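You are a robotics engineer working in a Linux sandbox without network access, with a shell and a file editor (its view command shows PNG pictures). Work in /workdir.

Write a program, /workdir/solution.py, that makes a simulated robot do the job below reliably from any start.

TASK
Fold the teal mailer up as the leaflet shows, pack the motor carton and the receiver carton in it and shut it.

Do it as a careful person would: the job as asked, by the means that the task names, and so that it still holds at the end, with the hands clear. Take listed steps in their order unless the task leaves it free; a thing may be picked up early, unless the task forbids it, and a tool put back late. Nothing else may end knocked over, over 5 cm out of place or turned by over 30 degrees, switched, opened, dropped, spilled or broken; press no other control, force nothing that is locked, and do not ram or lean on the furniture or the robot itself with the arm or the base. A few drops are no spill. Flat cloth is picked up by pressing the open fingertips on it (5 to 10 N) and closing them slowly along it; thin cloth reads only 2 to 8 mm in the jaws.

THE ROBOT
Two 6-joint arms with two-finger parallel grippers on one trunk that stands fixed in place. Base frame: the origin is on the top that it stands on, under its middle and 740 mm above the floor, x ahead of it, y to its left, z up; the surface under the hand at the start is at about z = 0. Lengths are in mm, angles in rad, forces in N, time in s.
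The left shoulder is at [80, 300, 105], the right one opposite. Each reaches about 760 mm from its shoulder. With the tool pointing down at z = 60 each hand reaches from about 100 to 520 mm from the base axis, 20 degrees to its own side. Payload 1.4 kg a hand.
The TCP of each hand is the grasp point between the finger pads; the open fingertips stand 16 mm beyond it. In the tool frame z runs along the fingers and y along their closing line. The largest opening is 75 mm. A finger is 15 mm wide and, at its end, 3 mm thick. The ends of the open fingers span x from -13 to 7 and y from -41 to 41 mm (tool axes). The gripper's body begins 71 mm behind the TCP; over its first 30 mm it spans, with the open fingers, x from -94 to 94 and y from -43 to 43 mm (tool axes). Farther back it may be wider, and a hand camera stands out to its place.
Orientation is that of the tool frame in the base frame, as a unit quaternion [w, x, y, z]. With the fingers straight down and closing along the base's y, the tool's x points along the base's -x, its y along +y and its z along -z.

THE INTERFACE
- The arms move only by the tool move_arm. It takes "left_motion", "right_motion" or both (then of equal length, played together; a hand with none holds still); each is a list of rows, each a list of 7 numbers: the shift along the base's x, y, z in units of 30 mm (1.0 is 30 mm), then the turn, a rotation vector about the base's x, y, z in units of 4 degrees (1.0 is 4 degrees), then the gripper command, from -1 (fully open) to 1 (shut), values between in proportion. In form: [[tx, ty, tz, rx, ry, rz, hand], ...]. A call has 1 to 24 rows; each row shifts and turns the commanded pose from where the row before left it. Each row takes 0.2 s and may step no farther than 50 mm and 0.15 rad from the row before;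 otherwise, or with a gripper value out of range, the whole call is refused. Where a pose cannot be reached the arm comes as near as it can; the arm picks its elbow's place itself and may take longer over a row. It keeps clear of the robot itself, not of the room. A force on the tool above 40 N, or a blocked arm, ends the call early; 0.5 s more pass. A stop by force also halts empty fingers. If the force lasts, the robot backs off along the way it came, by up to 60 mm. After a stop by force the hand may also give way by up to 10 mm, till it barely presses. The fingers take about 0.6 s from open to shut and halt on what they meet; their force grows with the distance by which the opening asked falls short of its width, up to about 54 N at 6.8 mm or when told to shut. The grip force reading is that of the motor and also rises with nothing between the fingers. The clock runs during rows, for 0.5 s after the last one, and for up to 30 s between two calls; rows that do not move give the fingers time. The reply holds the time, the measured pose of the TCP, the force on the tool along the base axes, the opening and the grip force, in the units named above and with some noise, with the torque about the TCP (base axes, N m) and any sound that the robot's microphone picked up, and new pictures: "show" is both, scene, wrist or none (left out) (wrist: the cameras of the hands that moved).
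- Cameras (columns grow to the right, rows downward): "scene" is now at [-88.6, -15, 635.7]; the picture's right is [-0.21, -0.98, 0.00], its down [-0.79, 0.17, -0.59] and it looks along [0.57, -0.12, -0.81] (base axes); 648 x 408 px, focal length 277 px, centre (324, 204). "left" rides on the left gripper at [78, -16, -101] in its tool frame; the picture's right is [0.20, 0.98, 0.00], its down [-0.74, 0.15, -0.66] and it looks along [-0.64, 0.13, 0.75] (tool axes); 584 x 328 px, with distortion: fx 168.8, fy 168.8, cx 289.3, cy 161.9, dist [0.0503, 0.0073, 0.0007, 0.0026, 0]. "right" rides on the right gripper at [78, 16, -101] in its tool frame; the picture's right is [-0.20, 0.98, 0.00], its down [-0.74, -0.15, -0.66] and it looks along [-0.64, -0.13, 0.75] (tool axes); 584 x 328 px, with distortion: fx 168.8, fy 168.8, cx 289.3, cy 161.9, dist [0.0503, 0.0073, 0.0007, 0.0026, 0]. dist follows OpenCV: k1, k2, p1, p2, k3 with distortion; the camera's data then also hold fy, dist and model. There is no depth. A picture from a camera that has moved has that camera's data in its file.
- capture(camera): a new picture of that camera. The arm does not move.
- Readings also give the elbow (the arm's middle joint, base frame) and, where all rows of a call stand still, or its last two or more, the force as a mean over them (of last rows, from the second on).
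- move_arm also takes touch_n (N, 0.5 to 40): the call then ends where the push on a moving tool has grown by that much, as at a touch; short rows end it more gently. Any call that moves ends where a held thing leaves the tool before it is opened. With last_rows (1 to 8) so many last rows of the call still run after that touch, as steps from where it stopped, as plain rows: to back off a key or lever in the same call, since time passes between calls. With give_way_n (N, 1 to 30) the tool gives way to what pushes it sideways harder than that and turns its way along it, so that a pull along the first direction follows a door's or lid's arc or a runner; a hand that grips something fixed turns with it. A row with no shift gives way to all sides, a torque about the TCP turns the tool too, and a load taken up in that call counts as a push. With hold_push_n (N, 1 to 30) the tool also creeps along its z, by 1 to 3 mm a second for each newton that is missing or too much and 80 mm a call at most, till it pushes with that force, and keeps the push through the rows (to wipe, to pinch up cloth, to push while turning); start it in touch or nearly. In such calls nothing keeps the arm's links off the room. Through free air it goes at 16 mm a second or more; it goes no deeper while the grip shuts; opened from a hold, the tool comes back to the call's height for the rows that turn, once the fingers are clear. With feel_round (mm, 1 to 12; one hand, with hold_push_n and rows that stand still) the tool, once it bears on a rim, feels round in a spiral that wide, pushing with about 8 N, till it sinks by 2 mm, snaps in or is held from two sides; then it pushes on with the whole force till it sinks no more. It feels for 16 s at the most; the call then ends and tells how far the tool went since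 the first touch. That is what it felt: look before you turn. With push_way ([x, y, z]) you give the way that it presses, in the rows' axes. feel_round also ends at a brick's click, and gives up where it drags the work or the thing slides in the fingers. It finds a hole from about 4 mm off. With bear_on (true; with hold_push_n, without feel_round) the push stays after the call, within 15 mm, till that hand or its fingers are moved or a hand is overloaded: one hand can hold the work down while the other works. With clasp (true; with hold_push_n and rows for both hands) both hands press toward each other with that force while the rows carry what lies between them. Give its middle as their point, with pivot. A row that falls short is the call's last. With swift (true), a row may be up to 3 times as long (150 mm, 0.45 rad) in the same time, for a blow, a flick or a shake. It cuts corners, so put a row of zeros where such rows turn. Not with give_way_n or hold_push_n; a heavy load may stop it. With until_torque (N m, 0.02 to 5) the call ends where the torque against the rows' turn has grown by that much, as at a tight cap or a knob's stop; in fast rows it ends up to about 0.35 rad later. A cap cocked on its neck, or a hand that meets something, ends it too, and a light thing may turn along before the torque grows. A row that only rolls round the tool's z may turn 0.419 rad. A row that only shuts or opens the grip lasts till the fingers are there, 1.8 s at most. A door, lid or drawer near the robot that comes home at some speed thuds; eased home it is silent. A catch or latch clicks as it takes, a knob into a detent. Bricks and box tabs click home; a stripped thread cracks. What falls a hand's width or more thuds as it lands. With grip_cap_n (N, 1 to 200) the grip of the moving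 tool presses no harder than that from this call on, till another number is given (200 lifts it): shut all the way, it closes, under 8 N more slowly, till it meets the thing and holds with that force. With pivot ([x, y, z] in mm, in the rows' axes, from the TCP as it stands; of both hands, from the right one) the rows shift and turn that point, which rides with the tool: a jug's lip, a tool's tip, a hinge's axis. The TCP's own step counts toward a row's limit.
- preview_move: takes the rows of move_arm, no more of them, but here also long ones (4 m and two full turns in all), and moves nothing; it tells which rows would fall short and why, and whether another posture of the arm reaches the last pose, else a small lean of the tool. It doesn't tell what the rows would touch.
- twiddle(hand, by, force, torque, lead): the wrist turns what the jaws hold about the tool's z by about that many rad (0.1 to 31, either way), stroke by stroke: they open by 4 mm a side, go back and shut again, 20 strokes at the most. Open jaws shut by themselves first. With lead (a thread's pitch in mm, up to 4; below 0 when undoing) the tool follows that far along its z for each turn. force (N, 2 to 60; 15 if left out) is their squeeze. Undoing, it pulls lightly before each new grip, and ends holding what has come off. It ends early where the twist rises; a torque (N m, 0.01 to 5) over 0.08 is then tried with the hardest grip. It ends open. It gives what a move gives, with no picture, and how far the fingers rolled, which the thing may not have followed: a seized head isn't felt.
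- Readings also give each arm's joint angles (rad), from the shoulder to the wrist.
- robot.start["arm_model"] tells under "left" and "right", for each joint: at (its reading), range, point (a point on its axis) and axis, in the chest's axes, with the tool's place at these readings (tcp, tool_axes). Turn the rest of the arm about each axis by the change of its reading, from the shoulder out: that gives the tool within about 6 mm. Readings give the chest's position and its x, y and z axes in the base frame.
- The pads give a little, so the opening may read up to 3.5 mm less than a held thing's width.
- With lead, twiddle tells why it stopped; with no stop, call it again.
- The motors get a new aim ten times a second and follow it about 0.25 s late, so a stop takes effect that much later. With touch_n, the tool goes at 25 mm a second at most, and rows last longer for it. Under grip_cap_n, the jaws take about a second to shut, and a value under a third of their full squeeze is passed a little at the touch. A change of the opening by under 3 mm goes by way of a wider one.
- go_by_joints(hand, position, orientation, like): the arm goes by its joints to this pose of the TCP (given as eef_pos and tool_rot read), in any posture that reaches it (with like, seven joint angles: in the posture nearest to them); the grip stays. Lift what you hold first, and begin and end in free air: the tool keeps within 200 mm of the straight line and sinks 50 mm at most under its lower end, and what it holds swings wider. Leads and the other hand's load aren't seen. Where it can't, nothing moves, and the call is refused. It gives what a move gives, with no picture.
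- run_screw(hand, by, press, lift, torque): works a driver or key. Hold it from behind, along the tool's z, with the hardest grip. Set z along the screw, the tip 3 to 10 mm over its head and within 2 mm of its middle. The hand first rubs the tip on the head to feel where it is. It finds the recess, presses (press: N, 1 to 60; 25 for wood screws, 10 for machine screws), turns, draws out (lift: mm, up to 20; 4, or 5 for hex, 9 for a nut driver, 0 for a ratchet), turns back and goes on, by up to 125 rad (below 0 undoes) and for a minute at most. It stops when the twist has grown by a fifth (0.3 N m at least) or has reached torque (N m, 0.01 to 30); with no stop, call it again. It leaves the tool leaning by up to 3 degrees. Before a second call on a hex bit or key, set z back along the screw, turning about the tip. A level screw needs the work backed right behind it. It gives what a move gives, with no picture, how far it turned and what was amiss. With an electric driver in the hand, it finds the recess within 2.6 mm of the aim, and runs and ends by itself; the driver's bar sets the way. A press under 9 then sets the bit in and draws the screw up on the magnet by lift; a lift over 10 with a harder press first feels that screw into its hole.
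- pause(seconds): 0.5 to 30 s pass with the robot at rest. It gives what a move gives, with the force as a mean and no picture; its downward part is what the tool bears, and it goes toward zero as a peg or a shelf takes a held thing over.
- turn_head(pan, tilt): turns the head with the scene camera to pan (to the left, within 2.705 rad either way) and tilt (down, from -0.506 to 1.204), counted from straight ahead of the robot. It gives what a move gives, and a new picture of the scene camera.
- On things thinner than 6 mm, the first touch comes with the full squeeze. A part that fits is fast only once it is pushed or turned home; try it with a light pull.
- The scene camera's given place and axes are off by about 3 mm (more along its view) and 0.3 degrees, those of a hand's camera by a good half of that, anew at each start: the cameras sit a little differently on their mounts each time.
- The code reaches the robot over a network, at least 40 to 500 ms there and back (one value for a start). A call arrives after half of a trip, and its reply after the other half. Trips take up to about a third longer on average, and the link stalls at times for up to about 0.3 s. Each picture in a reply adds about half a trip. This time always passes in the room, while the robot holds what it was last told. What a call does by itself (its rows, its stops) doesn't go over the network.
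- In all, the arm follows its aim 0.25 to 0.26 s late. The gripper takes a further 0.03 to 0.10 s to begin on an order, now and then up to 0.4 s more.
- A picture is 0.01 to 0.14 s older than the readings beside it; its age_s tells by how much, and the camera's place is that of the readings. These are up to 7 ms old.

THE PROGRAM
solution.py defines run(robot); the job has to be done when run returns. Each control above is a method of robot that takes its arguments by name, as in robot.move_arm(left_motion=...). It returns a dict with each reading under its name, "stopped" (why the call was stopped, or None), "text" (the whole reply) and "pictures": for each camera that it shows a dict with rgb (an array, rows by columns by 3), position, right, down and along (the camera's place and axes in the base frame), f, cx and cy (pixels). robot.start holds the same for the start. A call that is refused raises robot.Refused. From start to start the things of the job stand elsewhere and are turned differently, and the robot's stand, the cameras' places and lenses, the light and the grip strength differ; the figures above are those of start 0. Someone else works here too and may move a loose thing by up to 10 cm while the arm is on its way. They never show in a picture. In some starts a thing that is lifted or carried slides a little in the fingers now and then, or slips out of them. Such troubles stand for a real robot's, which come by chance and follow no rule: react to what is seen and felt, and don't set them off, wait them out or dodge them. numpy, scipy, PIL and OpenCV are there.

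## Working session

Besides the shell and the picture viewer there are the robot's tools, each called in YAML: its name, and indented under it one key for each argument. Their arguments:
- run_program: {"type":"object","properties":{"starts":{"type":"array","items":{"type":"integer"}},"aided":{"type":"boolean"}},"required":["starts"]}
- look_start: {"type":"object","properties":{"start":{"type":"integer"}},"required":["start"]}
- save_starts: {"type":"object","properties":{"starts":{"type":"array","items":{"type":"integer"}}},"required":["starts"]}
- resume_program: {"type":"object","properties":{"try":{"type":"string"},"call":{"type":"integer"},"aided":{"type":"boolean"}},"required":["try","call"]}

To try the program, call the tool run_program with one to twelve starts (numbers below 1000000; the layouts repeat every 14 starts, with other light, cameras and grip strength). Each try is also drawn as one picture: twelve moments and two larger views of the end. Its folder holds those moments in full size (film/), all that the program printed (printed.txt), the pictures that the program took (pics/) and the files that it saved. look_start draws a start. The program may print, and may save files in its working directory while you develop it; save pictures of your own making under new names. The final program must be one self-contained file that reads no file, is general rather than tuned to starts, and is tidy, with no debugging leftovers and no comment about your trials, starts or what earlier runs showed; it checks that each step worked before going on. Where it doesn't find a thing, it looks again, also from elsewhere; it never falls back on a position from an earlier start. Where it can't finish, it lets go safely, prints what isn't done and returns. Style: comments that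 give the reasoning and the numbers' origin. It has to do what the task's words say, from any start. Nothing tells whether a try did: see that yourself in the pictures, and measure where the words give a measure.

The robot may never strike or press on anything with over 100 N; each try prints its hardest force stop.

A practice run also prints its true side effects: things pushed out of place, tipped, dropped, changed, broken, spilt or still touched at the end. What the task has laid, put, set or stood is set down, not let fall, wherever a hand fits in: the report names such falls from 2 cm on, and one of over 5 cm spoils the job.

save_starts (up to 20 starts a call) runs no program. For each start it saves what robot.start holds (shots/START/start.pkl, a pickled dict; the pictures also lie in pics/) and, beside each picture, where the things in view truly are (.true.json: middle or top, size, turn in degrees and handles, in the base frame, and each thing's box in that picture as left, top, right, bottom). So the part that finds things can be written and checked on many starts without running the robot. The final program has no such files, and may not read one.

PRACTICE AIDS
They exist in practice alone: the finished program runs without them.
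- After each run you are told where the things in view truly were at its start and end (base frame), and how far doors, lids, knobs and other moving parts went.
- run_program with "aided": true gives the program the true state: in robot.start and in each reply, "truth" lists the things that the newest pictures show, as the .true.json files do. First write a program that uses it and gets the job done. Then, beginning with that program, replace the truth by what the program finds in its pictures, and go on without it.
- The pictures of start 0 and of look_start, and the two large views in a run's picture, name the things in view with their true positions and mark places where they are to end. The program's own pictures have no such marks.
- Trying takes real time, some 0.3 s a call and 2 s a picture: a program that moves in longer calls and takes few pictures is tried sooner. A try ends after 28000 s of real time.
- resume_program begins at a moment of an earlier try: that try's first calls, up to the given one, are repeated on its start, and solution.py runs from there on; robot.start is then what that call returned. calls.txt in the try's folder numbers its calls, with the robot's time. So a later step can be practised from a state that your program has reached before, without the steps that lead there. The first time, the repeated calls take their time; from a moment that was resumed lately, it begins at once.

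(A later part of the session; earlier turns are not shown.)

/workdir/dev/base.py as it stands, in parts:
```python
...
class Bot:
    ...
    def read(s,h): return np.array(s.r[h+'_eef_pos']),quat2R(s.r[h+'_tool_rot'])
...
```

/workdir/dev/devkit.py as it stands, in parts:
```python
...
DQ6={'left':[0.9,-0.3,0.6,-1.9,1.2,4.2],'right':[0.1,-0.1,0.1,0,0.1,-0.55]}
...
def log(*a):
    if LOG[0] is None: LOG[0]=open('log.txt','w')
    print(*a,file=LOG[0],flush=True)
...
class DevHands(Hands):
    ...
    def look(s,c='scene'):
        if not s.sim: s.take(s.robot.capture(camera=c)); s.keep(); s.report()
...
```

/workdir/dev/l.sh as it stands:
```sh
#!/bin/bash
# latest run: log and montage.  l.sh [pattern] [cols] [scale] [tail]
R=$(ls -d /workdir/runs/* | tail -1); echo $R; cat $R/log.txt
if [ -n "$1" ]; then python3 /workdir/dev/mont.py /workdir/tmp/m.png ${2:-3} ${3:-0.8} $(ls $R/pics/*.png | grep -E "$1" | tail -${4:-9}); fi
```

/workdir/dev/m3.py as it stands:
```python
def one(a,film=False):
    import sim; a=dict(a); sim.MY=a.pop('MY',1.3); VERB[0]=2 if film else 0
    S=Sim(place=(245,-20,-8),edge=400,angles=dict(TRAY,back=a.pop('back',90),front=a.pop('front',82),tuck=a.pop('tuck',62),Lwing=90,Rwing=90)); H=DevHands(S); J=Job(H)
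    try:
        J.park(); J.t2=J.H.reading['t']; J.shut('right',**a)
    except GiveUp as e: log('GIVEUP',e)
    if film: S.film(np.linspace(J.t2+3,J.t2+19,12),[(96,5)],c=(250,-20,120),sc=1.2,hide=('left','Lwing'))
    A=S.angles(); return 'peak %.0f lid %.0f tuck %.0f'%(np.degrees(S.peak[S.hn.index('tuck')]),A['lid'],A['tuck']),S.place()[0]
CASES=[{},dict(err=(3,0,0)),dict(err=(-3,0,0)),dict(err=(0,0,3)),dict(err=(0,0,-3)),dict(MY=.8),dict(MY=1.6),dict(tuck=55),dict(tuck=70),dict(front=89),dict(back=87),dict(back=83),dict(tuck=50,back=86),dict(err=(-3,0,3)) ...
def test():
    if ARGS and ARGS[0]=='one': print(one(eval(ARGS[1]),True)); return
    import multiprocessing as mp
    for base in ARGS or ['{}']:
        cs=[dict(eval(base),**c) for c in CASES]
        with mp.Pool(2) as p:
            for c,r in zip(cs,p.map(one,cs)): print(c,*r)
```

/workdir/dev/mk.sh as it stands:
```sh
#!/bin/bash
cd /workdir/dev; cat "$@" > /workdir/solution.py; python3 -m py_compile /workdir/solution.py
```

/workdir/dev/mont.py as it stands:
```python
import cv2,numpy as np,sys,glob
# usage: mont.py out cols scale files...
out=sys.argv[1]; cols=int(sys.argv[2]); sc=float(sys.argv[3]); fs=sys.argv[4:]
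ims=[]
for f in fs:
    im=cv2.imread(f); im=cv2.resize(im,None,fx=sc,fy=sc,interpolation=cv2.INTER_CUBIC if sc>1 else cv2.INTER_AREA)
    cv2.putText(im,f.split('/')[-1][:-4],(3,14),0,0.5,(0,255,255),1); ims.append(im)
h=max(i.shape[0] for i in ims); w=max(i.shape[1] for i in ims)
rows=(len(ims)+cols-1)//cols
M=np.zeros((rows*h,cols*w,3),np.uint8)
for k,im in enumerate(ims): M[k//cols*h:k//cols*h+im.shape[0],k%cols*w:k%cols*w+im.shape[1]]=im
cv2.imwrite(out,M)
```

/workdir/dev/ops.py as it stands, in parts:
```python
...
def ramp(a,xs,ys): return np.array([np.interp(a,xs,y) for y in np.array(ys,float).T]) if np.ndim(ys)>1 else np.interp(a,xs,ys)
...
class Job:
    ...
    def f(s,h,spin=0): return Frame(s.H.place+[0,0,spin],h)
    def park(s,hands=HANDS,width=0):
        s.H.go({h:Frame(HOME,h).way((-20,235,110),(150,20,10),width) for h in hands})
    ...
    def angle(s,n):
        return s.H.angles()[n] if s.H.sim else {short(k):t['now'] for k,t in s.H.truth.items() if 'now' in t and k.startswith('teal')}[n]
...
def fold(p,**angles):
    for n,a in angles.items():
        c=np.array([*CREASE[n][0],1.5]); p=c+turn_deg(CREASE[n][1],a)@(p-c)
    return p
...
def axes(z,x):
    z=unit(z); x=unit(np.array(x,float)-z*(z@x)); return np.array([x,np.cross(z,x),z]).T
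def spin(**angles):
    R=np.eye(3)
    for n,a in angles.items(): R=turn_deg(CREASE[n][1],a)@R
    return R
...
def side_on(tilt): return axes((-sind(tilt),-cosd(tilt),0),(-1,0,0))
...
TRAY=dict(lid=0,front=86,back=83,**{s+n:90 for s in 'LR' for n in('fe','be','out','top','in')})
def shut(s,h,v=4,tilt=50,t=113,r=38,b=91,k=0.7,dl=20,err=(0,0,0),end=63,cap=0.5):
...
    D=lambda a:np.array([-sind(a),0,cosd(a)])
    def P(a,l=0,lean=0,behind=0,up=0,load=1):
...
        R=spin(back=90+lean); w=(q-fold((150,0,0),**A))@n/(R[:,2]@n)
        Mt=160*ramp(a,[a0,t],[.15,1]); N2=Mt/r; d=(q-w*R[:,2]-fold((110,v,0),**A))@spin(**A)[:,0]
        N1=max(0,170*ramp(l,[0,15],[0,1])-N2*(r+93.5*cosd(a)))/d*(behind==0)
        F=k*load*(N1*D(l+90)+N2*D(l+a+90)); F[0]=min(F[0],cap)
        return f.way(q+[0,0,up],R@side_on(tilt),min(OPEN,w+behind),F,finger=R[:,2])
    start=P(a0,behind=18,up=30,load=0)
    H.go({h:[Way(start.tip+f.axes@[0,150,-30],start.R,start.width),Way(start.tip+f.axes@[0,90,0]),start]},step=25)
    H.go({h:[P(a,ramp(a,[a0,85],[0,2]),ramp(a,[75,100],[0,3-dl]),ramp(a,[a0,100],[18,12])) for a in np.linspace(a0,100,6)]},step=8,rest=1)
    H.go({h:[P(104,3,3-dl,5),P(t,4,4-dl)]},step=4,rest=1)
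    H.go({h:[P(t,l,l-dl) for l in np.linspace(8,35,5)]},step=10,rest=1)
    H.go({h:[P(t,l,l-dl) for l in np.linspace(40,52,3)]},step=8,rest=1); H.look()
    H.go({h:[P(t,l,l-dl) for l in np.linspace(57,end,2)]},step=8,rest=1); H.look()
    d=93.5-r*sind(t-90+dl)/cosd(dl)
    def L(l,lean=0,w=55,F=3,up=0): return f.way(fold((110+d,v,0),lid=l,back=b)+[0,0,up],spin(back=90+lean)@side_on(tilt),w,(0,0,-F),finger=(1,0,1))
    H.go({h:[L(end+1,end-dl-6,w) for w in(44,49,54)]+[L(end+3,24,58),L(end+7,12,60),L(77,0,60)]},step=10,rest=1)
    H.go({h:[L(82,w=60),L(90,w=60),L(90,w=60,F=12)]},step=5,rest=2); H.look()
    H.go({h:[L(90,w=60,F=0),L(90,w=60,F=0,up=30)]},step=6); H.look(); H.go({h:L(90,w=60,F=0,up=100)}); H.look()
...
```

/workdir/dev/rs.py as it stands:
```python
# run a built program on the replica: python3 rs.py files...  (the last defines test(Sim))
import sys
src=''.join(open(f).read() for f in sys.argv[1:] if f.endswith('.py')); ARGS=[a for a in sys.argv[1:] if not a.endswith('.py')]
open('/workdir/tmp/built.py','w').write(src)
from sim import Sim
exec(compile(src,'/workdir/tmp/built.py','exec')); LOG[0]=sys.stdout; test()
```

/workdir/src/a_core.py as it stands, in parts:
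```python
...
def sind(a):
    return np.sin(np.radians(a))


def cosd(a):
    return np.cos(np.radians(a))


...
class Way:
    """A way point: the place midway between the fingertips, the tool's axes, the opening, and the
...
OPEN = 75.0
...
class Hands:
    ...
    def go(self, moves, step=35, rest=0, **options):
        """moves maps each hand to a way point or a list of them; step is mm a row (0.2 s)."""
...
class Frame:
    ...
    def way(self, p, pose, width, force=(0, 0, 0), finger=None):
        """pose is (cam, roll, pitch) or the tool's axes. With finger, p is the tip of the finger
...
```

```bash
cd /workdir/dev; ./l.sh scene 3 0.8 9 | cut -c1-150
```

```text
/workdir/runs/057_start6
     [241. -11.  -1.] tilt 0 Lbe=89 Lfe=89 Lin=99 Lout=90 Ltop=80 Rbe=89 Rfe=89 Rin=99 Rwing=3 Rout=90 Rtop=80 
#168 t411.6 l [ 61.   59.3 108.6] err [-1.4 -0.7 -1.1] F [-0.1  1.2  0.6] w 54.7
     [241. -11.  -1.] tilt 0 back=83 front=87 
#169 t413.6 l [ 64.9  58.5 107.7] err [-1.5 -0.4 -2. ] F [-0.1  1.3  0.9] w 2.4
     [238. -11.   0.] tilt 0  
#170 t418.0 r [ 74.5  11.7 190.4] err [-0.7 -1.6  1.8] F [0.2 0.3 0.5] w 50.3
#171 t420.0 r [ 72.5  11.2 190.9] err [-2.7 -2.1  2.3] F [0.6 0.4 0.5] w 2.0
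     [238. -11.   0.] tilt 1  
#172 t424.9 r [ 35.2  15.2 159.4] err [-1.   1.2  2.7] F [ 3.4 -2.   1.1] w 2.0
     [239.  -9.  -1.] tilt 3 lid=4 tuck=92 
#173 t428.7 r [ 24.6  37.1 206.6] err [-1.   0.1  1.2] F [ 0.9 -0.7 -0.7] w 30.3
     [240.  -9.  -1.] tilt 2 tuck=47 
#174 t431.7 r [ 76.8  13.7 189.5] err [-1.3 -0.7 -0.5] F [0.1 0.5 1. ] w 60.2
     [240. -10.   0.] tilt 2  
#175 t434.3 r [ 62.5  11.9 159.8] err [ 7.  -1.1  1.7] F [-0.9 -0.2 -2.6] w 59.8
     [240. -10.  -1.] tilt 1 tuck=94 
#176 t436.4 r [ 63.4  11.7 144.5] err [ 6.8 -1.2  1.7] F [-0.9 -0.1 -2.5] w 59.8
     [239. -10.  -1.] tilt 1 tuck=118 
     [239. -10.  -1.] tilt 1  
#178 t441.0 r [ 67.3 118.4 196.6] err [-3.1  0.4 -1.3] F [0.7 0.3 1.4] w 60.2
     [240. -10.  -1.] tilt 1 lid=2 tuck=64 
#179 t443.8 l [ 67.  142.8 143.6] err [-1.   1.6 -2.4] F [ 0.2 -0.4  0.3] w 55.4
     [240. -10.  -1.] tilt 0  
#180 t447.0 l [-30.3 226.1 109.4] err [-1.4  1.6 -0.6] F [-0.1 -0.7 -0.9] w 0.0
#180 t447.0 r [-21.5 244.3 109.6] err [-0.8 -1.1 -0.4] F [0.4 0.7 1.9] w 0.0
#182 t451.4 r [-54.4  48.4  36.5] err [-0.5  0.4  0.3] F [ 0.4 -0.3 -0.6] w 36.0
#183 t453.0 r [-49.7  49.3  36.6] err [-1.2  1.3  0.2] F [ 0.4 -0.5 -0.5] w 2.4
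     [238. -10.  -1.] tilt 1  
#184 t455.4 r [-52.2  50.   32.8] err [-5.4  2.  -3.3] F [ 0.4  0.3 -9.1] w 2.4
     [241. -36.   8.] tilt 3  
#186 t460.2 l [117.6 111.7  99.4] err [ 0.6  0.3 -0.1] F [ 0.2 -0.9 -0.7] w 60.5
#187 t464.5 l [ 32.1  64.9 107.6] err [ 0.6 -2.   1.1] F [ 0.1 -1.9 -0.5] w 51.3
     [241. -37.   8.] tilt 7 front=90 Lwing=103 
#188 t467.5 l [ 43.3  38.4 104.7] err [ 2.8  2.1 -1.8] F [-0.5 -1.7 -0.2] w 13.6
     [244. -38.   7.] tilt 1 front=84 Lwing=161 lid=-2 
     [244. -38.   7.] tilt 1  
#190 t471.6 l [ 34.5 150.6 107.7] err [-1.2  1.1  1.2] F [ 0.2 -1.5 -0.6] w 72.4
     [243. -38.   7.] tilt 0 back=91 Lwing=88 
#191 t474.8 l [  2.6 255.8 108.9] err [-0.4  1.2 -1.1] F [-0.2 -0.6 -0.6] w 0.0
     [243. -38.   7.] tilt 0  
#192 t477.7 r [-60.7  45.   96.3] err [-0.2 -0.7  0.1] F [0.1 0.  0.2] w 36.4
     [243. -38.   8.] tilt 0 tuck=61 
#193 t481.1 l [  7.8 255.5 109.1] err [ 0.3  1.  -0.9] F [-0.3 -0.6 -1.1] w 0.0
#193 t481.1 r [-56.9 209.5 110.2] err [ 1.  -1.5  0.2] F [0.3 0.9 1.4] w 0.0
     [243. -38.   8.] tilt 0  
#194 t484.7 l [-55.   47.8  34.1] err [-1.1 -0.2 -2.1] F [0.1 0.1 1.1] w 36.0
#195 t486.3 l [-49.2  47.9  33.7] err [ 0.2  0.4 -2.6] F [-0.2  0.2  1.6] w 2.4
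     [239. -38.   8.] tilt 0  
#196 t488.7 l [-50.4  50.6  32.4] err [-3.4  1.4 -3.7] F [-0.1  0.6 -8.3] w 2.4
     [238. -18. -10.] tilt 1  
#198 t493.3 r [102.3 111.2 103. ] err [-1.8 -0.1 -0.8] F [-0.1  0.9  0.9] w 59.5
     [237. -18. -10.] tilt 1  
#199 t497.5 r [ 32.9  63.1 107.5] err [ 0.4 -3.6  1. ] F [-0.5  3.9  3.6] w 51.3
     [237. -17. -10.] tilt 5 front=86 lid=1 Rwing=113 
  TEXT ['stopped in row 9 (right hand): the held thing left the tool; the commanded pose is now the measured one']
#201 t501.6 r [ 43.9  42.4 109.1] err [2.2 0.6 2.6] F [-0.1 -1.9 -0.9] w 13.6
     [240. -11.  -8.] tilt 1 front=82 lid=-2 Rwing=163 tuck=51 
     [240. -11.  -8.] tilt 1  
#203 t505.6 r [ 35.1 154.4 106.2] err [-2.3  1.  -0.3] F [ 0.7 -1.4 -0.5] w 72.1
     [239. -12.  -9.] tilt 0 Rwing=92 
#204 t508.8 r [ 12.5 241.6 110.2] err [-2.8 -2.   0.2] F [1.1 1.2 3. ] w 0.0
     [238. -12.  -9.] tilt 0  
#205 t511.7 l [-58.5  45.   95.6] err [-0.6  1.7 -0.6] F [-0.2 -0.1  0.9] w 36.4
     [238. -12. -10.] tilt 0  
#206 t515.1 l [-61.7 221.5 109.8] err [ 0.3  1.9 -0.2] F [-0.  -1.1 -1.1] w 0.0
#206 t515.1 r [ 17.4 241.1 110.2] err [-2.1 -2.2  0.2] F [1.1 1.3 3.1] w 0.0
#208 t520.3 r [ 40.3   3.3 211.4] err [-1.7 -0.7 -0.1] F [0.2 0.5 0.6] w 46.9
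#209 t524.0 r [ 33.3   4.6 140.4] err [-1.   1.2 -0.5] F [ 0.7 -0.3 -2.7] w 54.1
     [235. -12. -10.] tilt 0 lid=6 tuck=106 
#210 t526.0 r [ 24.1   4.4 134.2] err [-3.5  0.9  0.6] F [ 1.  -0.5 -4.1] w 40.1
     [235. -12. -10.] tilt 0 lid=9 tuck=117 
#211 t529.0 r [  1.7   3.9 116. ] err [ 5.3 -0.2  4.6] F [ 0.1 -0.9 -3.9] w 39.4
     [233. -11. -10.] tilt 0 lid=26 tuck=128 
#212 t531.2 r [-11.8   4.3  99. ] err [3.6 0.2 6.2] F [ 1.3 -2.  -4.9] w 39.8
     [233. -11. -10.] tilt 0 lid=44 
     [233. -11. -10.] tilt 0  
#214 t533.8 r [-19.2   5.   83.7] err [ 1.6 -0.3  4.6] F [ 2.  -1.8 -4.7] w 39.8
     [234. -10. -10.] tilt 0 lid=59 tuck=126 
     [234. -10. -10.] tilt 0  
#216 t537.5 r [-17.7   1.   82.9] err [12.3 -3.2  5.3] F [-2.3 -0.2 -3.7] w 60.5
     [222.  -9. -10.] tilt 0 lid=64 tuck=99 
#217 t540.4 r [-22.3   1.7  62.9] err [ 7.8 -0.1  0.1] F [ -1.8   0.9 -10.4] w 60.5
     [220. -11. -10.] tilt 0 lid=92 tuck=88 
     [220. -11. -10.] tilt 0  
#219 t543.7 r [-27.5   1.   91.6] err [ 0.9  1.  -1.3] F [-0.4  0.7  1.2] w 60.5
     [218. -13. -11.] tilt 0 lid=79 tuck=96 
     [218. -13. -11.] tilt 0  
#221 t546.0 r [-27.2   1.2 162.1] err [ 1.3  1.1 -0.7] F [-0.2 -0.3  0.1] w 60.5
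#223 t549.6 l [-44.8 225.4 110.7] err [1.6 2.1 0.7] F [-0.3 -1.5 -2.6] w 0.0
#223 t549.6 r [ 40.9 238.9 109. ] err [-2.3  0.8 -1. ] F [0.1 0.  0.1] w 0.0
```

View /workdir/tmp/m.png

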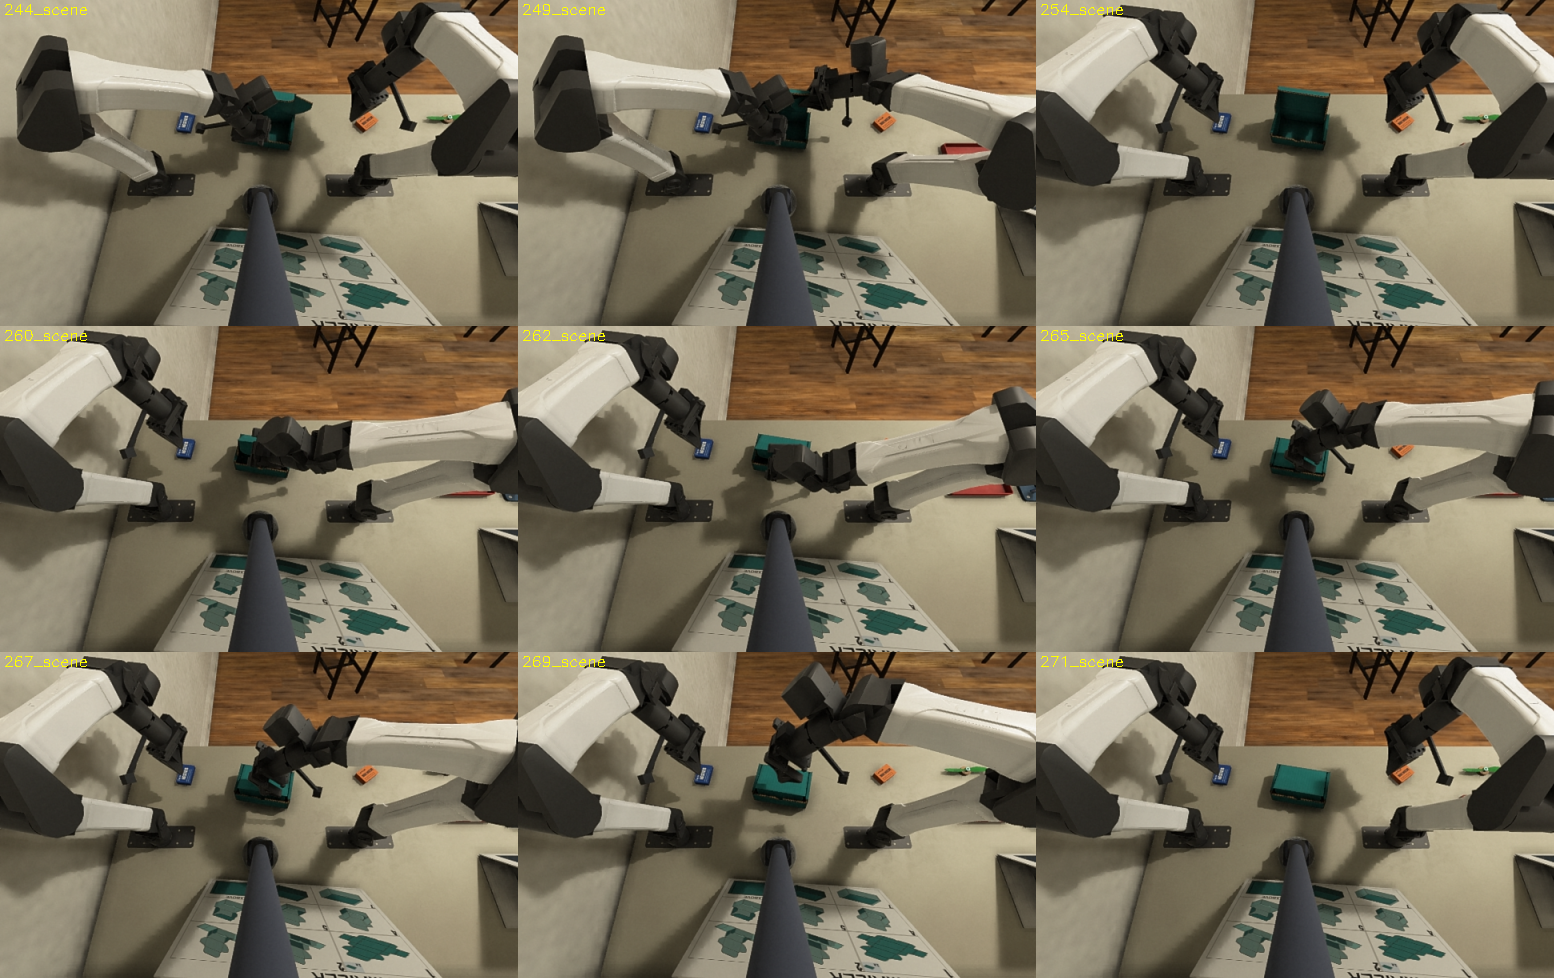

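```bash
cd /workdir/dev; python3 - <<'EOF'
s=open('ops.py').read()
i=s.index('def shut(s,h'); 
s=s[:i]+'''def shut(s,h,v=4,tilt=50,t=106,r=38,b=91,k=0.7,dl=20,err=(0,0,0),end=63,cap=0.0,ease=6):
    H=s.H; f=s.f(h); a0=s.angle('tuck'); b0=s.angle('back'); f.origin=f.origin+err
    D=lambda a:np.array([-sind(a),0,cosd(a)])
    def P(a,l=0,lean=0,behind=0,up=0,load=1):
        A=dict(lid=l,back=ramp(a,[a0+10,95],[b0,b])); q=fold((203.5+r,v,-1.5*max(cosd(a+l-lean),0)),tuck=a,**A); n=spin(**A)[:,2]
        R=spin(back=90+lean); w=(q-fold((150,0,0),**A))@n/(R[:,2]@n)
        Mt=160*ramp(a,[a0,t],[.15,1]); N2=Mt/r; d=(q-w*R[:,2]-fold((110,v,0),**A))@spin(**A)[:,0]
        N1=max(0,170*ramp(l,[0,15],[0,1])-N2*(r+93.5*cosd(a)))/d*(behind==0)
        F=k*load*(N1*D(l+90)+N2*D(l+a+90)); F[0]=min(F[0],cap)-load*ramp(l,[0,15,45,60],[0,1,1,0])
        return f.way(q+[0,0,up+LIFT],R@side_on(tilt),min(OPEN,w+behind),F,finger=R[:,2])
    LIFT=0 if H.sim else 2
    start=P(a0,behind=18,up=30,load=0)
    H.go({h:[Way(start.tip+f.axes@[0,150,-30],start.R,start.width),Way(start.tip+f.axes@[0,90,0]),start]},step=25)
    H.go({h:[P(a,ramp(a,[a0,85],[0,4]),ramp(a,[70,95],[0,5-dl]),ramp(a,[a0,100],[18,12])) for a in np.linspace(a0,94,6)]},step=8,rest=1)
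    H.go({h:[P(96,5,5-dl,5),P(t-ease,7,7-dl)]},step=4,rest=1)
    H.go({h:[P(t-ease,l,l-dl) for l in np.linspace(10,22,3)]},step=10,rest=1)
    H.go({h:[P(t-ease,l,l-dl) for l in np.linspace(28,38,3)]},step=10,rest=1)
    H.go({h:[P(t,l,l-dl) for l in np.linspace(46,54,3)]},step=8,rest=1); H.look(h)
    H.go({h:[P(t,l,l-dl) for l in np.linspace(58,end,2)]},step=8,rest=1)
    d=93.5-r*sind(t-90+dl)/cosd(dl)
    def L(l,lean=0,w=55,F=3,up=0,d=d): return f.way(fold((110+d,v,0),lid=l,back=b)+[0,0,up+LIFT],spin(back=90+lean)@side_on(tilt),w,(0,0,-F),finger=(1,0,1))
    H.go({h:[L(end+1,33,45),L(end+1,26,50),L(end+2,20,55),L(end+4,15,60)]},step=10,rest=1)
    H.go({h:[L(l,12,60) for l in(72,78,84,90)]+[L(90,12,60,F=10)]},step=5,rest=2)
    H.go({h:[L(90,12,w,F=10) for w in np.linspace(56,d*-1+93.5+2,8)]},step=5,rest=2); H.look()
    H.go({h:[L(90,12,50,F=10)]*3+[L(90,12,50,F=0),L(90,12,50,F=0,up=30)]},step=6); H.look(); H.go({h:L(90,w=60,F=0,up=100)})
Job.shut=shut
'''
open('ops.py','w').write(s)
EOF
cat > m1.py <<'EOF'
def run(robot):
    H=DevHands(robot,DQ6,('057_start6',207)); J=Job(H)
    try:
        H.look(); J.shut('right'); J.park(); H.look()
    except GiveUp as e: log('GIVEUP',e)
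EOF
python3 rs.py ../src/a_core.py devkit.py ops.py m3.py one "dict(tuck=52)"; python3 rs.py ../src/a_core.py devkit.py ops.py m3.py "dict(tuck=52)" | cut -c1-100; ./mk.sh ../src/a_core.py devkit.py ops.py m1.py
```

```text
#1 t1.8 l [-65.6 228.5 111.2] err [-3.2 -0.1  1.2] F [ 0.4 -0.2 -0.6] w 0
#1 t1.8 r [  0.2 237.3 111.2] err [-2.8  0.4  1.2] F [ 0.2 -0.3 -1. ] w 0
     [245. -20.  -8.] tilt 0 front=82 back=90 tuck=51 Lfe=90 Lbe=90 Lout=90 Ltop=90 Lin=90 Lwing=90 Rfe=90 Rbe=90 Rout=90 Rtop=90 Rin=90 Rwing=90 | click L:1 click R:1
#2 t5.5 r [ 45.4   2.3 210.6] err [-0.1 -1.7 -1.2] F [-0.1  0.8  1. ] w 47.6
     [245. -20.  -8.] tilt 0  | 
#3 t8.4 r [ 20.9   4.4 145.7] err [-7.7  0.4  1.3] F [ 1.  -0.3 -3.5] w 54.7
     [245. -20.  -8.] tilt 0 lid=9 tuck=87 | r_pad/tuck:4
#4 t9.7 r [ 12.2   4.3 142.3] err [-6.5  0.4  2.3] F [ 0.6 -0.4 -3.7] w 42.2
     [245.  -20.1  -8.1] tilt 0 back=92 lid=11 tuck=92 | r_pad/tuck:4 r_pad/lid:3
#5 t10.8 r [ -9.5   4.3 129.6] err [-9.3  0.5 -0.2] F [ 0.7 -0.2 -3.2] w 42.3
     [244.8 -20.1  -8. ] tilt 0 lid=28 tuck=90 Lwing=88 Rwing=88 | r_pad/tuck:4 r_pad/lid:4
#6 t11.9 r [-27.5   4.4 110. ] err [-10.7   0.6  -3.9] F [ 1.3 -0.2 -2.5] w 42.2
     [244.9 -20.1  -8. ] tilt 0 lid=46 tuck=87 | r_pad/tuck:3 r_pad/lid:4
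#7 t13.2 r [-47.3   4.6  87.4] err [-5.9 -0.  -4.8] F [ 0.9  0.1 -1.5] w 41.2
     [260.9 -21.5  -7.9] tilt 0 lid=66 tuck=69 | r_pad/tuck:4 r_pad/lid:5
#8 t14.1 r [-51.5   4.8  76.5] err [-3.2  0.3 -3.9] F [ 0.9 -0.1 -1.2] w 41.2
     [264.1 -21.9  -7.7] tilt 0 lid=73 tuck=67 | r_pad/tuck:2
#9 t15.8 r [-60.8   6.2  79.7] err [ 3.2  3.4 -2.5] F [-1.   0.1 -2.2] w 60.1
     [263.5 -23.5  -7.7] tilt 1 tuck=52 | r_pad/tuck:1 r_pad/lid:2
#10 t18.3 r [-61.8   5.3  61.9] err [ 8.4 -0.6  5.4] F [ -1.   -1.8 -12.4] w 60.2
     [264.2 -20.5  -7.8] tilt 0 lid=86 tuck=22 | r_pad/lid:12 r_pad/tuck:1
#11 t20.6 r [-46.1   5.   67.8] err [ 7.3 -1.1  7.8] F [ -0.2  -2.7 -13.5] w 26.1
     [264.2 -20.4  -7.8] tilt 0 front=85 tuck=35 | r_pad/tuck:7 r_pad/lid:13
#12 t23.5 r [-58.8   4.6  93.1] err [ 4.7 -3.9  5.6] F [-0.7 -0.2 -1.2] w 50.0
     [262.7 -17.9  -7.9] tilt 5 lid=66 tuck=42 | r_pad/lid:13 r_pad/tuck:1
#13 t24.4 r [-67.9   6.9 165.2] err [ 1.2 -1.4  2.4] F [-0.1 -0.3 -0.7] w 60.0
     [262.7 -18.   -7.9] tilt 0 lid=45 | r_pad/tuck:1 r_pad/lid:0
('peak 98 lid 45 tuck 43', array([262.7, -18. ,  -7.9]))
{'tuck': 52} peak 98 lid 45 tuck 43 [262.7 -18.   -7.9]
{'tuck': 52, 'err': (3, 0, 0)} peak 98 lid 45 tuck 43 [265.9 -19.   -8.2]
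{'tuck': 52, 'err': (-3, 0, 0)} peak 98 lid 45 tuck 43 [259.9 -17.6  -7.6]
{'tuck': 52, 'err': (0, 0, 3)} peak 98 lid 45 tuck 44 [261.5 -17.8  -7.7]
{'tuck': 52, 'err': (0, 0, -3)} peak 98 lid 46 tuck 42 [264.7 -18.4  -7.1]
{'tuck': 52, 'MY': 0.8} peak 98 lid 47 tuck 43 [260.2 -17.5  -7.3]
{'tuck': 52, 'MY': 1.6} peak 98 lid 45 tuck 44 [262.6 -18.3  -7.7]
{'tuck': 55} peak 103 lid 45 tuck 45 [261.2 -18.3  -7.6]
{'tuck': 70} peak 128 lid 92 tuck 86 [245.4 -19.2  -7.7]
{'tuck': 52, 'front': 89} peak 98 lid 46 tuck 43 [262.5 -18.3  -8. ]
{'tuck': 52, 'back': 87} peak 98 lid 45 tuck 43 [262.7 -18.9  -8.1]
{'tuck': 52, 'back': 83} peak 98 lid 45 tuck 43 [262.7 -18.8  -8.1]
{'tuck': 50, 'back': 86} peak 95 lid 46 tuck 42 [262.6 -19.   -8.1]
{'tuck': 52, 'err': (-3, 0, 3)} peak 98 lid 46 tuck 44 [258.7 -17.2  -7.4]
```

resume_program:
  try: "057_start6"
  call: 207
  aided: true

```text
start 6: the program ran to its end; ended at 554 s after 18 calls; force stops 0; side effects: none; picture: runs/058_start6/film.png
truly, at the start (base frame, mm): teal mailer middle [261.0, -83.0, 2.0], turned 99.0 degrees; motor carton middle [277.0, -357.0, 10.0], turned -53.0 degrees; teal mailer inside top [257.0, -84.0, 3.0], turned 99.0 degrees; receiver carton middle [250.0, 218.0, 9.0], turned -4.0 degrees; teal mailer left inner wall middle [288.0, -262.0, 2.0], turned to -0.0 degrees (shut 90.0, open 0.0); teal mailer left front ear middle [353.0, -171.0, 2.0], turned to -0.0 degrees (shut 90.0, open 0.0); teal mailer left wall top middle [283.0, -229.0, 2.0], turned to -0.0 degrees (shut 90.0, open 0.0); teal mailer left outer wall middle [278.0, -196.0, 2.0], turned to -0.0 degrees (shut 90.0, open 0.0); teal mailer left back ear middle [199.0, -195.0, 2.0], turned to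 0.0 degrees (shut 90.0, open 0.0); teal mailer front wall middle [339.0, -71.0, 2.0], turned to 0.0 degrees (shut 90.0, open 0.0); teal mailer right inner wall middle [233.0, 96.0, 2.0], turned to -0.0 degrees (shut 90.0, open 0.0); teal mailer right front ear middle [322.0, 29.0, 2.0], turned to -0.0 degrees (shut 90.0, open 0.0); teal mailer right wall top middle [238.0, 63.0, 2.0], turned to -0.0 degrees (shut 90.0, open 0.0); teal mailer left lid wing middle [120.0, -200.0, 2.0], turned to 0.0 degrees (shut 90.0, open 0.0); teal mailer back wall middle [182.0, -95.0, 2.0], turned to -0.0 degrees (shut 90.0, open 0.0); teal mailer right outer wall middle [243.0, 30.0, 2.0], turned to -0.0 degrees (shut 90.0, open 0.0)
truly, at the end (base frame, mm): teal mailer middle [246.0, -13.0, 2.0], turned -101.0 degrees; motor carton middle [277.0, -357.0, 10.0], turned -53.0 degrees; receiver carton middle [274.0, 252.0, 9.0], turned -6.0 degrees; teal mailer left wall top middle [261.0, 66.0, 63.0], turned to 80.2 degrees (shut 90.0, open 0.0); teal mailer right wall top middle [231.0, -92.0, 63.0], turned to 80.2 degrees (shut 90.0, open 0.0); teal mailer left outer wall middle [261.0, 69.0, 32.0], turned to 89.6 degrees (shut 90.0, open 0.0); teal mailer right outer wall middle [230.0, -95.0, 32.0], turned to 89.6 degrees (shut 90.0, open 0.0); teal mailer left inner wall middle [260.0, 62.0, 34.0], turned to 99.0 degrees (shut 90.0, open 0.0); teal mailer right back ear middle [258.0, -97.0, 30.0], turned to 89.4 degrees (shut 90.0, open 0.0); teal mailer left lid wing middle [261.0, 58.0, 38.0], turned to 89.0 degrees (shut 90.0, open 0.0); teal mailer right inner wall middle [232.0, -88.0, 34.0], turned to 99.0 degrees (shut 90.0, open 0.0); teal mailer right lid wing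 middle [235.0, -84.0, 38.0], turned to 91.6 degrees (shut 90.0, open 0.0); teal mailer front wall middle [197.0, -4.0, 32.0], turned to 89.2 degrees (shut 90.0, open 0.0); teal mailer tuck flap middle [200.0, -5.0, 31.0], turned to 87.5 degrees (shut 90.0, open 0.0); teal mailer lid middle [246.0, -13.0, 60.0], turned to 92.0 degrees (shut 90.0, open 0.0); teal mailer back wall middle [293.0, -22.0, 32.0], turned to 90.8 degrees (shut 90.0, open 0.0)
truly, parts that move: teal mailer left inner wall turns from 90 (shut) to 0 (open) degrees: -0 at the start, -0 to 99 on the way, 99 at the end; teal mailer left front ear turns from 90 (shut) to 0 (open) degrees: -0 at the start, -0 to 89.4 on the way, 89.4 at the end; teal mailer left wall top turns from 90 (shut) to 0 (open) degrees: -0 at the start, -0 to 80.5 on the way, 80.2 at the end; teal mailer left outer wall turns from 90 (shut) to 0 (open) degrees: -0 at the start, -0 to 89.6 on the way, 89.6 at the end; teal mailer left back ear turns from 90 (shut) to 0 (open) degrees: 0 at the start, 0 to 89.4 on the way, 89.4 at the end; teal mailer front wall turns from 90 (shut) to 0 (open) degrees: 0 at the start, 0 to 90 on the way, 89.2 at the end; teal mailer right inner wall turns from 90 (shut) to 0 (open) degrees: -0 at the start, -0 to 99.4 on the way, 99 at the end; teal mailer right front ear turns from 90 (shut) to 0 (open) degrees: -0 at the start, -0 to 89.4 on the way, 89.4 at the end
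```

```bash
cd /workdir/dev; ./l.sh "scene|right" 2 1 4 | cut -c1-150
```

```text
/workdir/runs/058_start6
     [238. -12. -10.] tilt 0 Lbe=89 Lfe=89 Lin=99 Lwing=88 Lout=90 Ltop=80 Rbe=89 Rfe=89 Rin=99 Rwing=92 Rout=90 Rtop=80 
#209 t521.1 r [ 40.8   3.4 213.4] err [-1.2 -0.6 -0.1] F [ 0.3  0.3 -0. ] w 46.9
     [238. -12. -10.] tilt 0 back=91 tuck=51 
#210 t524.7 r [ 24.6   6.3 142.9] err [-5.6  3.6 -3.5] F [ 0.5 -0.4 -2.6] w 54.1
     [236. -13. -10.] tilt 0 front=82 lid=6 tuck=99 
#211 t526.7 r [ 17.2   5.1 139.9] err [-3.3  2.4 -2.2] F [ 0.  -0.3 -2.8] w 42.2
     [236. -13. -10.] tilt 0 lid=9 tuck=105 
#212 t528.5 r [ -1.7   5.2 129.5] err [-3.2  2.5 -2.3] F [-0.4 -0.4 -2.9] w 42.2
     [236. -13. -10.] tilt 0 lid=24 
#213 t530.5 r [-20.3   5.4 114.4] err [-5.1  2.7 -1.5] F [ 0.8 -2.1 -4.6] w 42.2
     [236. -13. -10.] tilt 1 lid=41 
#214 t532.5 r [-30.6   6.5  91.5] err [-4.6  0.4 -2.7] F [ 1.2 -0.8 -2. ] w 40.5
     [239. -10. -10.] tilt 0 lid=60 tuck=102 
     [239. -10. -10.] tilt 0  
#216 t534.9 r [-34.1   6.9  79.2] err [-4.3  0.7 -3.2] F [ 2.8 -1.9 -3. ] w 40.5
     [239. -10. -10.] tilt 0 lid=69 
#217 t537.3 r [-39.5   5.4  85.9] err [4.5 0.6 1.6] F [-0.6 -1.4 -5.1] w 60.2
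     [237. -11. -10.] tilt 0 lid=65 tuck=99 
#218 t540.6 r [-45.9   9.   57.5] err [ 4.1  4.2 -1. ] F [ -0.5  -1.9 -12.2] w 60.2
     [237. -11. -10.] tilt 0 lid=92 tuck=88 
#219 t543.6 r [-37.8   8.7  61.1] err [-4.6  3.3 -1. ] F [  1.3  -2.6 -12.9] w 27.2
     [237. -11. -11.] tilt 0 front=89 
     [237. -11. -11.] tilt 0  
#221 t548.0 r [-54.7   6.7  89.7] err [-0.5  1.3  0.2] F [ 0.5 -1.8 -2.2] w 50.0
     [246. -13. -11.] tilt 0  
#223 t550.3 r [-60.    5.5 162.9] err [-0.2  0.  -1.9] F [0.1 0.4 0.7] w 60.2
#224 t553.1 l [-72.5 219.9 110.8] err [1.5 2.  0.8] F [-0.2 -1.5 -2.7] w 0.0
#224 t553.1 r [ 15.4 244.2 110.9] err [-0.3  0.7  0.9] F [-0.1 -0.5 -1.8] w 0.0
```

View /workdir/tmp/m.png

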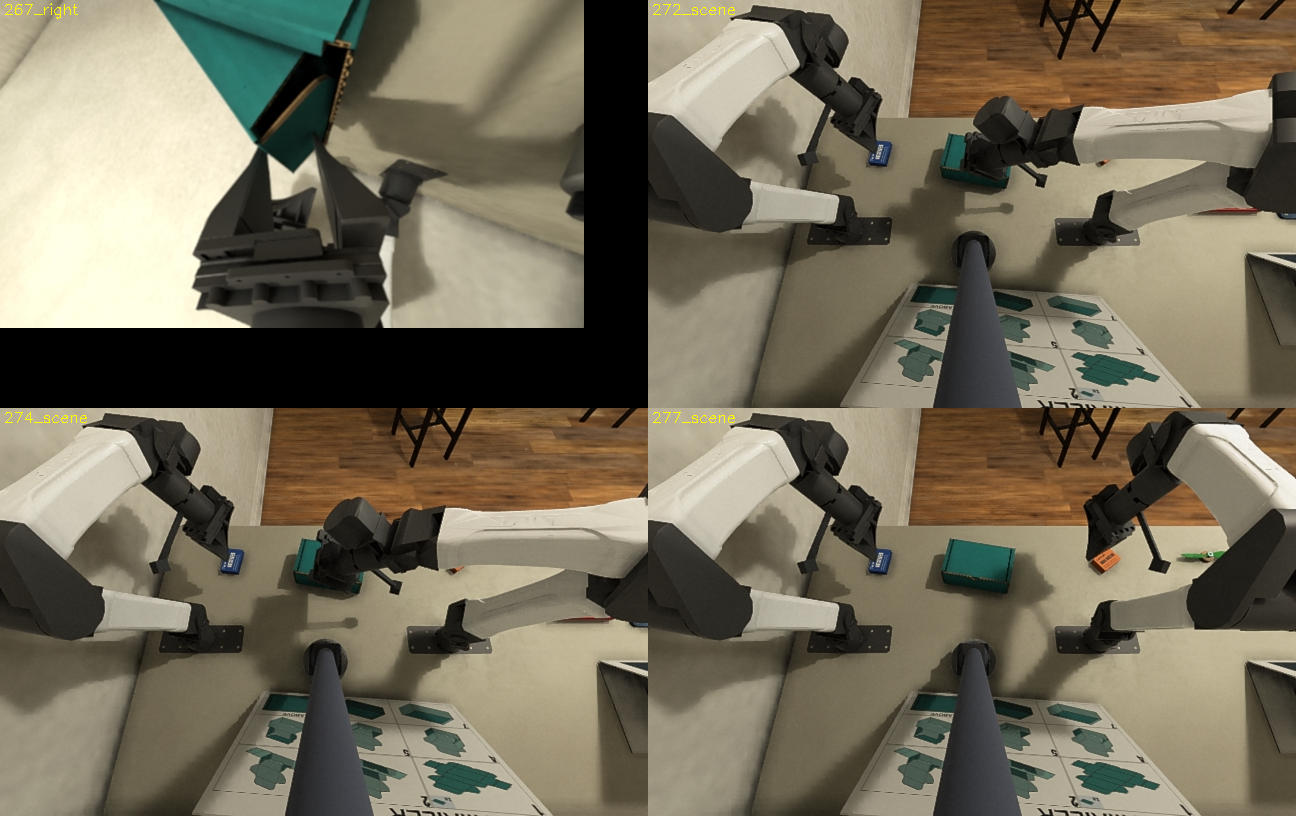

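```bash
cd /workdir/dev; python3 - <<'EOF'
s=open('ops.py').read()
s=s.replace("F[0]=min(F[0],cap)-load*ramp(l,[0,15,45,60],[0,1,1,0])","F[0]=min(F[0],cap)")
s=s.replace("H.go({h:[L(90,12,50,F=10)]*3+[L(90,12,50,F=0),L(90,12,50,F=0,up=30)]},step=6)","H.go({h:[L(90,12,w,F=6) for w in(32,36)]+[L(90,12,36,F=0),L(90,12,36,F=0,up=30)]},step=6)")
open('ops.py','w').write(s)
EOF
sed -i "s/J.shut('right')/J.shut('right',t=120,ease=10)/" m1.py; ./mk.sh ../src/a_core.py devkit.py ops.py m1.py; python3 rs.py ../src/a_core.py devkit.py ops.py m3.py "dict(tuck=52,t=120,ease=10)" | cut -c1-110
```

```text
{'tuck': 52, 't': 120, 'ease': 10} peak 98 lid 46 tuck 43 [271.6 -20.   -8.1]
{'tuck': 52, 't': 120, 'ease': 10, 'err': (3, 0, 0)} peak 98 lid 46 tuck 43 [274.2 -19.8  -7.6]
{'tuck': 52, 't': 120, 'ease': 10, 'err': (-3, 0, 0)} peak 98 lid 46 tuck 43 [268.6 -19.6  -8. ]
{'tuck': 52, 't': 120, 'ease': 10, 'err': (0, 0, 3)} peak 98 lid 46 tuck 43 [270.4 -19.9  -8.2]
{'tuck': 52, 't': 120, 'ease': 10, 'err': (0, 0, -3)} peak 98 lid 46 tuck 43 [271.7 -19.2  -7.9]
{'tuck': 52, 't': 120, 'ease': 10, 'MY': 0.8} peak 102 lid 97 tuck 81 [236.5 -17.2 -11.6]
{'tuck': 52, 't': 120, 'ease': 10, 'MY': 1.6} peak 98 lid 45 tuck 43 [272.2 -20.3  -8.5]
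{'tuck': 55, 't': 120, 'ease': 10} peak 103 lid 45 tuck 45 [268.5 -18.6  -7.5]
{'tuck': 70, 't': 120, 'ease': 10} peak 128 lid 90 tuck 88 [252.5 -20.8  -8.3]
{'tuck': 52, 't': 120, 'ease': 10, 'front': 89} peak 98 lid 46 tuck 43 [271.2 -20.1  -8.2]
{'tuck': 52, 't': 120, 'ease': 10, 'back': 87} peak 98 lid 46 tuck 43 [271.6 -20.5  -8.3]
{'tuck': 52, 't': 120, 'ease': 10, 'back': 83} peak 98 lid 46 tuck 43 [271.6 -20.4  -8.2]
{'tuck': 50, 't': 120, 'ease': 10, 'back': 86} peak 95 lid 46 tuck 41 [272.6 -20.8  -8.3]
{'tuck': 52, 't': 120, 'ease': 10, 'err': (-3, 0, 3)} peak 98 lid 46 tuck 43 [266.6 -19.8  -8.4]
```

resume_program:
  try: "057_start6"
  call: 207
  aided: true

```text
start 6: the program ran to its end; ended at 554 s after 18 calls; force stops 0; side effects: none; picture: runs/059_start6/film.png
truly, at the start (base frame, mm): teal mailer middle [261.0, -83.0, 2.0], turned 99.0 degrees; motor carton middle [277.0, -357.0, 10.0], turned -53.0 degrees; teal mailer inside top [257.0, -84.0, 3.0], turned 99.0 degrees; receiver carton middle [250.0, 218.0, 9.0], turned -4.0 degrees; teal mailer left inner wall middle [288.0, -262.0, 2.0], turned to -0.0 degrees (shut 90.0, open 0.0); teal mailer left front ear middle [353.0, -171.0, 2.0], turned to -0.0 degrees (shut 90.0, open 0.0); teal mailer left wall top middle [283.0, -229.0, 2.0], turned to -0.0 degrees (shut 90.0, open 0.0); teal mailer left outer wall middle [278.0, -196.0, 2.0], turned to -0.0 degrees (shut 90.0, open 0.0); teal mailer left back ear middle [199.0, -195.0, 2.0], turned to 0.0 degrees (shut 90.0, open 0.0); teal mailer front wall middle [339.0, -71.0, 2.0], turned to 0.0 degrees (shut 90.0, open 0.0); teal mailer right inner wall middle [233.0, 96.0, 2.0], turned to -0.0 degrees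 (shut 90.0, open 0.0); teal mailer right front ear middle [322.0, 29.0, 2.0], turned to -0.0 degrees (shut 90.0, open 0.0); teal mailer right wall top middle [238.0, 63.0, 2.0], turned to -0.0 degrees (shut 90.0, open 0.0); teal mailer left lid wing middle [120.0, -200.0, 2.0], turned to 0.0 degrees (shut 90.0, open 0.0); teal mailer back wall middle [182.0, -95.0, 2.0], turned to -0.0 degrees (shut 90.0, open 0.0); teal mailer right outer wall middle [243.0, 30.0, 2.0], turned to -0.0 degrees (shut 90.0, open 0.0)
truly, at the end (base frame, mm): teal mailer middle [242.0, -14.0, 2.0], turned -100.0 degrees; motor carton middle [277.0, -357.0, 10.0], turned -53.0 degrees; receiver carton middle [274.0, 252.0, 9.0], turned -6.0 degrees; teal mailer left wall top middle [257.0, 65.0, 63.0], turned to 80.2 degrees (shut 90.0, open 0.0); teal mailer right wall top middle [228.0, -93.0, 63.0], turned to 80.2 degrees (shut 90.0, open 0.0); teal mailer left front ear middle [229.0, 70.0, 31.0], turned to 89.4 degrees (shut 90.0, open 0.0); teal mailer left outer wall middle [258.0, 68.0, 32.0], turned to 89.6 degrees (shut 90.0, open 0.0); teal mailer right outer wall middle [227.0, -96.0, 32.0], turned to 89.6 degrees (shut 90.0, open 0.0); teal mailer left inner wall middle [256.0, 61.0, 34.0], turned to 99.0 degrees (shut 90.0, open 0.0); teal mailer right inner wall middle [228.0, -89.0, 34.0], turned to 99.0 degrees (shut 90.0, open 0.0); teal mailer left lid wing middle [257.0, 57.0, 38.0], turned to 89.0 degrees (shut 90.0, open 0.0); teal mailer right lid wing middle [231.0, -85.0, 38.0], turned to 91.5 degrees (shut 90.0, open 0.0); teal mailer right front ear middle [200.0, -88.0, 31.0], turned to 89.4 degrees (shut 90.0, open 0.0); teal mailer front wall middle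 [194.0, -5.0, 32.0], turned to 89.0 degrees (shut 90.0, open 0.0); teal mailer lid middle [243.0, -14.0, 60.0], turned to 91.8 degrees (shut 90.0, open 0.0); teal mailer tuck flap middle [197.0, -6.0, 31.0], turned to 87.8 degrees (shut 90.0, open 0.0)
truly, parts that move: teal mailer left inner wall turns from 90 (shut) to 0 (open) degrees: -0 at the start, -0 to 99 on the way, 99 at the end; teal mailer left front ear turns from 90 (shut) to 0 (open) degrees: -0 at the start, -0 to 89.8 on the way, 89.4 at the end; teal mailer left wall top turns from 90 (shut) to 0 (open) degrees: -0 at the start, -0 to 80.3 on the way, 80.2 at the end; teal mailer left outer wall turns from 90 (shut) to 0 (open) degrees: -0 at the start, -0 to 89.6 on the way, 89.6 at the end; teal mailer left back ear turns from 90 (shut) to 0 (open) degrees: 0 at the start, 0 to 0 on the way, 0 at the end; teal mailer front wall turns from 90 (shut) to 0 (open) degrees: 0 at the start, 0 to 89.2 on the way, 89 at the end; teal mailer right inner wall turns from 90 (shut) to 0 (open) degrees: -0 at the start, -0 to 99 on the way, 99 at the end; teal mailer right front ear turns from 90 (shut) to 0 (open) degrees: -0 at the start, -0 to 89.7 on the way, 89.4 at the end
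```

```bash
cd /workdir/dev; ./l.sh | cut -c1-150
```

```text
/workdir/runs/059_start6
     [238. -12. -10.] tilt 0 front=82 Lfe=89 Lin=99 Lwing=88 Lout=90 Ltop=80 Rfe=89 Rin=99 Rwing=92 Rout=90 Rtop=80 
#209 t521.0 r [ 40.3   3.1 212.7] err [-1.6 -0.9 -0.8] F [0.2 0.6 0.7] w 46.9
     [238. -12. -10.] tilt 0 back=91 tuck=51 
#210 t524.7 r [ 26.7   5.4 145.2] err [-3.6  2.7 -1.2] F [ 0.4 -0.8 -3. ] w 54.1
     [236. -13. -10.] tilt 0 lid=6 tuck=98 
#211 t526.9 r [ 18.6   3.8 138.4] err [-2.6  0.9  2.4] F [ 0.2 -1.2 -4.7] w 40.1
     [237. -13. -10.] tilt 0 lid=9 tuck=109 
#212 t528.7 r [  3.5   3.7 128.3] err [-0.1  0.8  1.9] F [ 0.2 -0.9 -4.1] w 40.1
     [237. -13. -10.] tilt 0 lid=21 tuck=114 
#213 t530.5 r [-12.7   3.8 114.1] err [-0.9  1.   2.5] F [ 1.1 -2.  -4.9] w 40.5
     [237. -13. -10.] tilt 0 lid=38 
#214 t533.0 r [-25.4   4.4  92.3] err [-1.9 -1.6  1.4] F [ 1.3 -0.9 -3.6] w 36.7
     [244. -11. -10.] tilt 0 lid=58 
     [245. -12. -10.] tilt 0 tuck=109 
#216 t535.9 r [-27.4   5.3  79.9] err [-1.4 -0.  -0.4] F [ 1.7 -1.3 -3.7] w 36.4
     [243. -12. -11.] tilt 0 lid=68 tuck=116 
#217 t538.3 r [-36.    4.   82.1] err [4.9 1.9 0.5] F [-0.6 -1.5 -4.6] w 60.2
     [240. -15. -11.] tilt 0 tuck=99 
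#218 t541.5 r [-42.3   5.8  57.6] err [ 4.1  3.6 -1.1] F [ -0.8  -1.1 -11.3] w 60.2
     [240. -15. -11.] tilt 0 lid=92 tuck=88 
#219 t544.5 r [-34.6   6.1  60.6] err [-0.6  2.9 -0.9] F [  0.4  -1.6 -11.7] w 33.7
     [241. -14. -11.] tilt 0 front=89 
     [241. -14. -11.] tilt 0  
#221 t548.0 r [-36.5   4.8  89.1] err [ 0.   2.  -2.1] F [-0.1 -0.2 -0.3] w 35.7
     [242. -14. -10.] tilt 0  
#223 t550.5 r [-51.3   3.3 164.7] err [-2.4  0.6 -0.2] F [ 0.4 -0.1  0.5] w 59.8
#224 t553.4 l [-64.9 222.7 110.8] err [1.5 1.9 0.8] F [-0.2 -1.4 -2.3] w 0.0
#224 t553.4 r [ 12.4 243.4 108.4] err [-2.8  1.4 -1.6] F [-0.1 -0.2 -0.7] w 0.0
```

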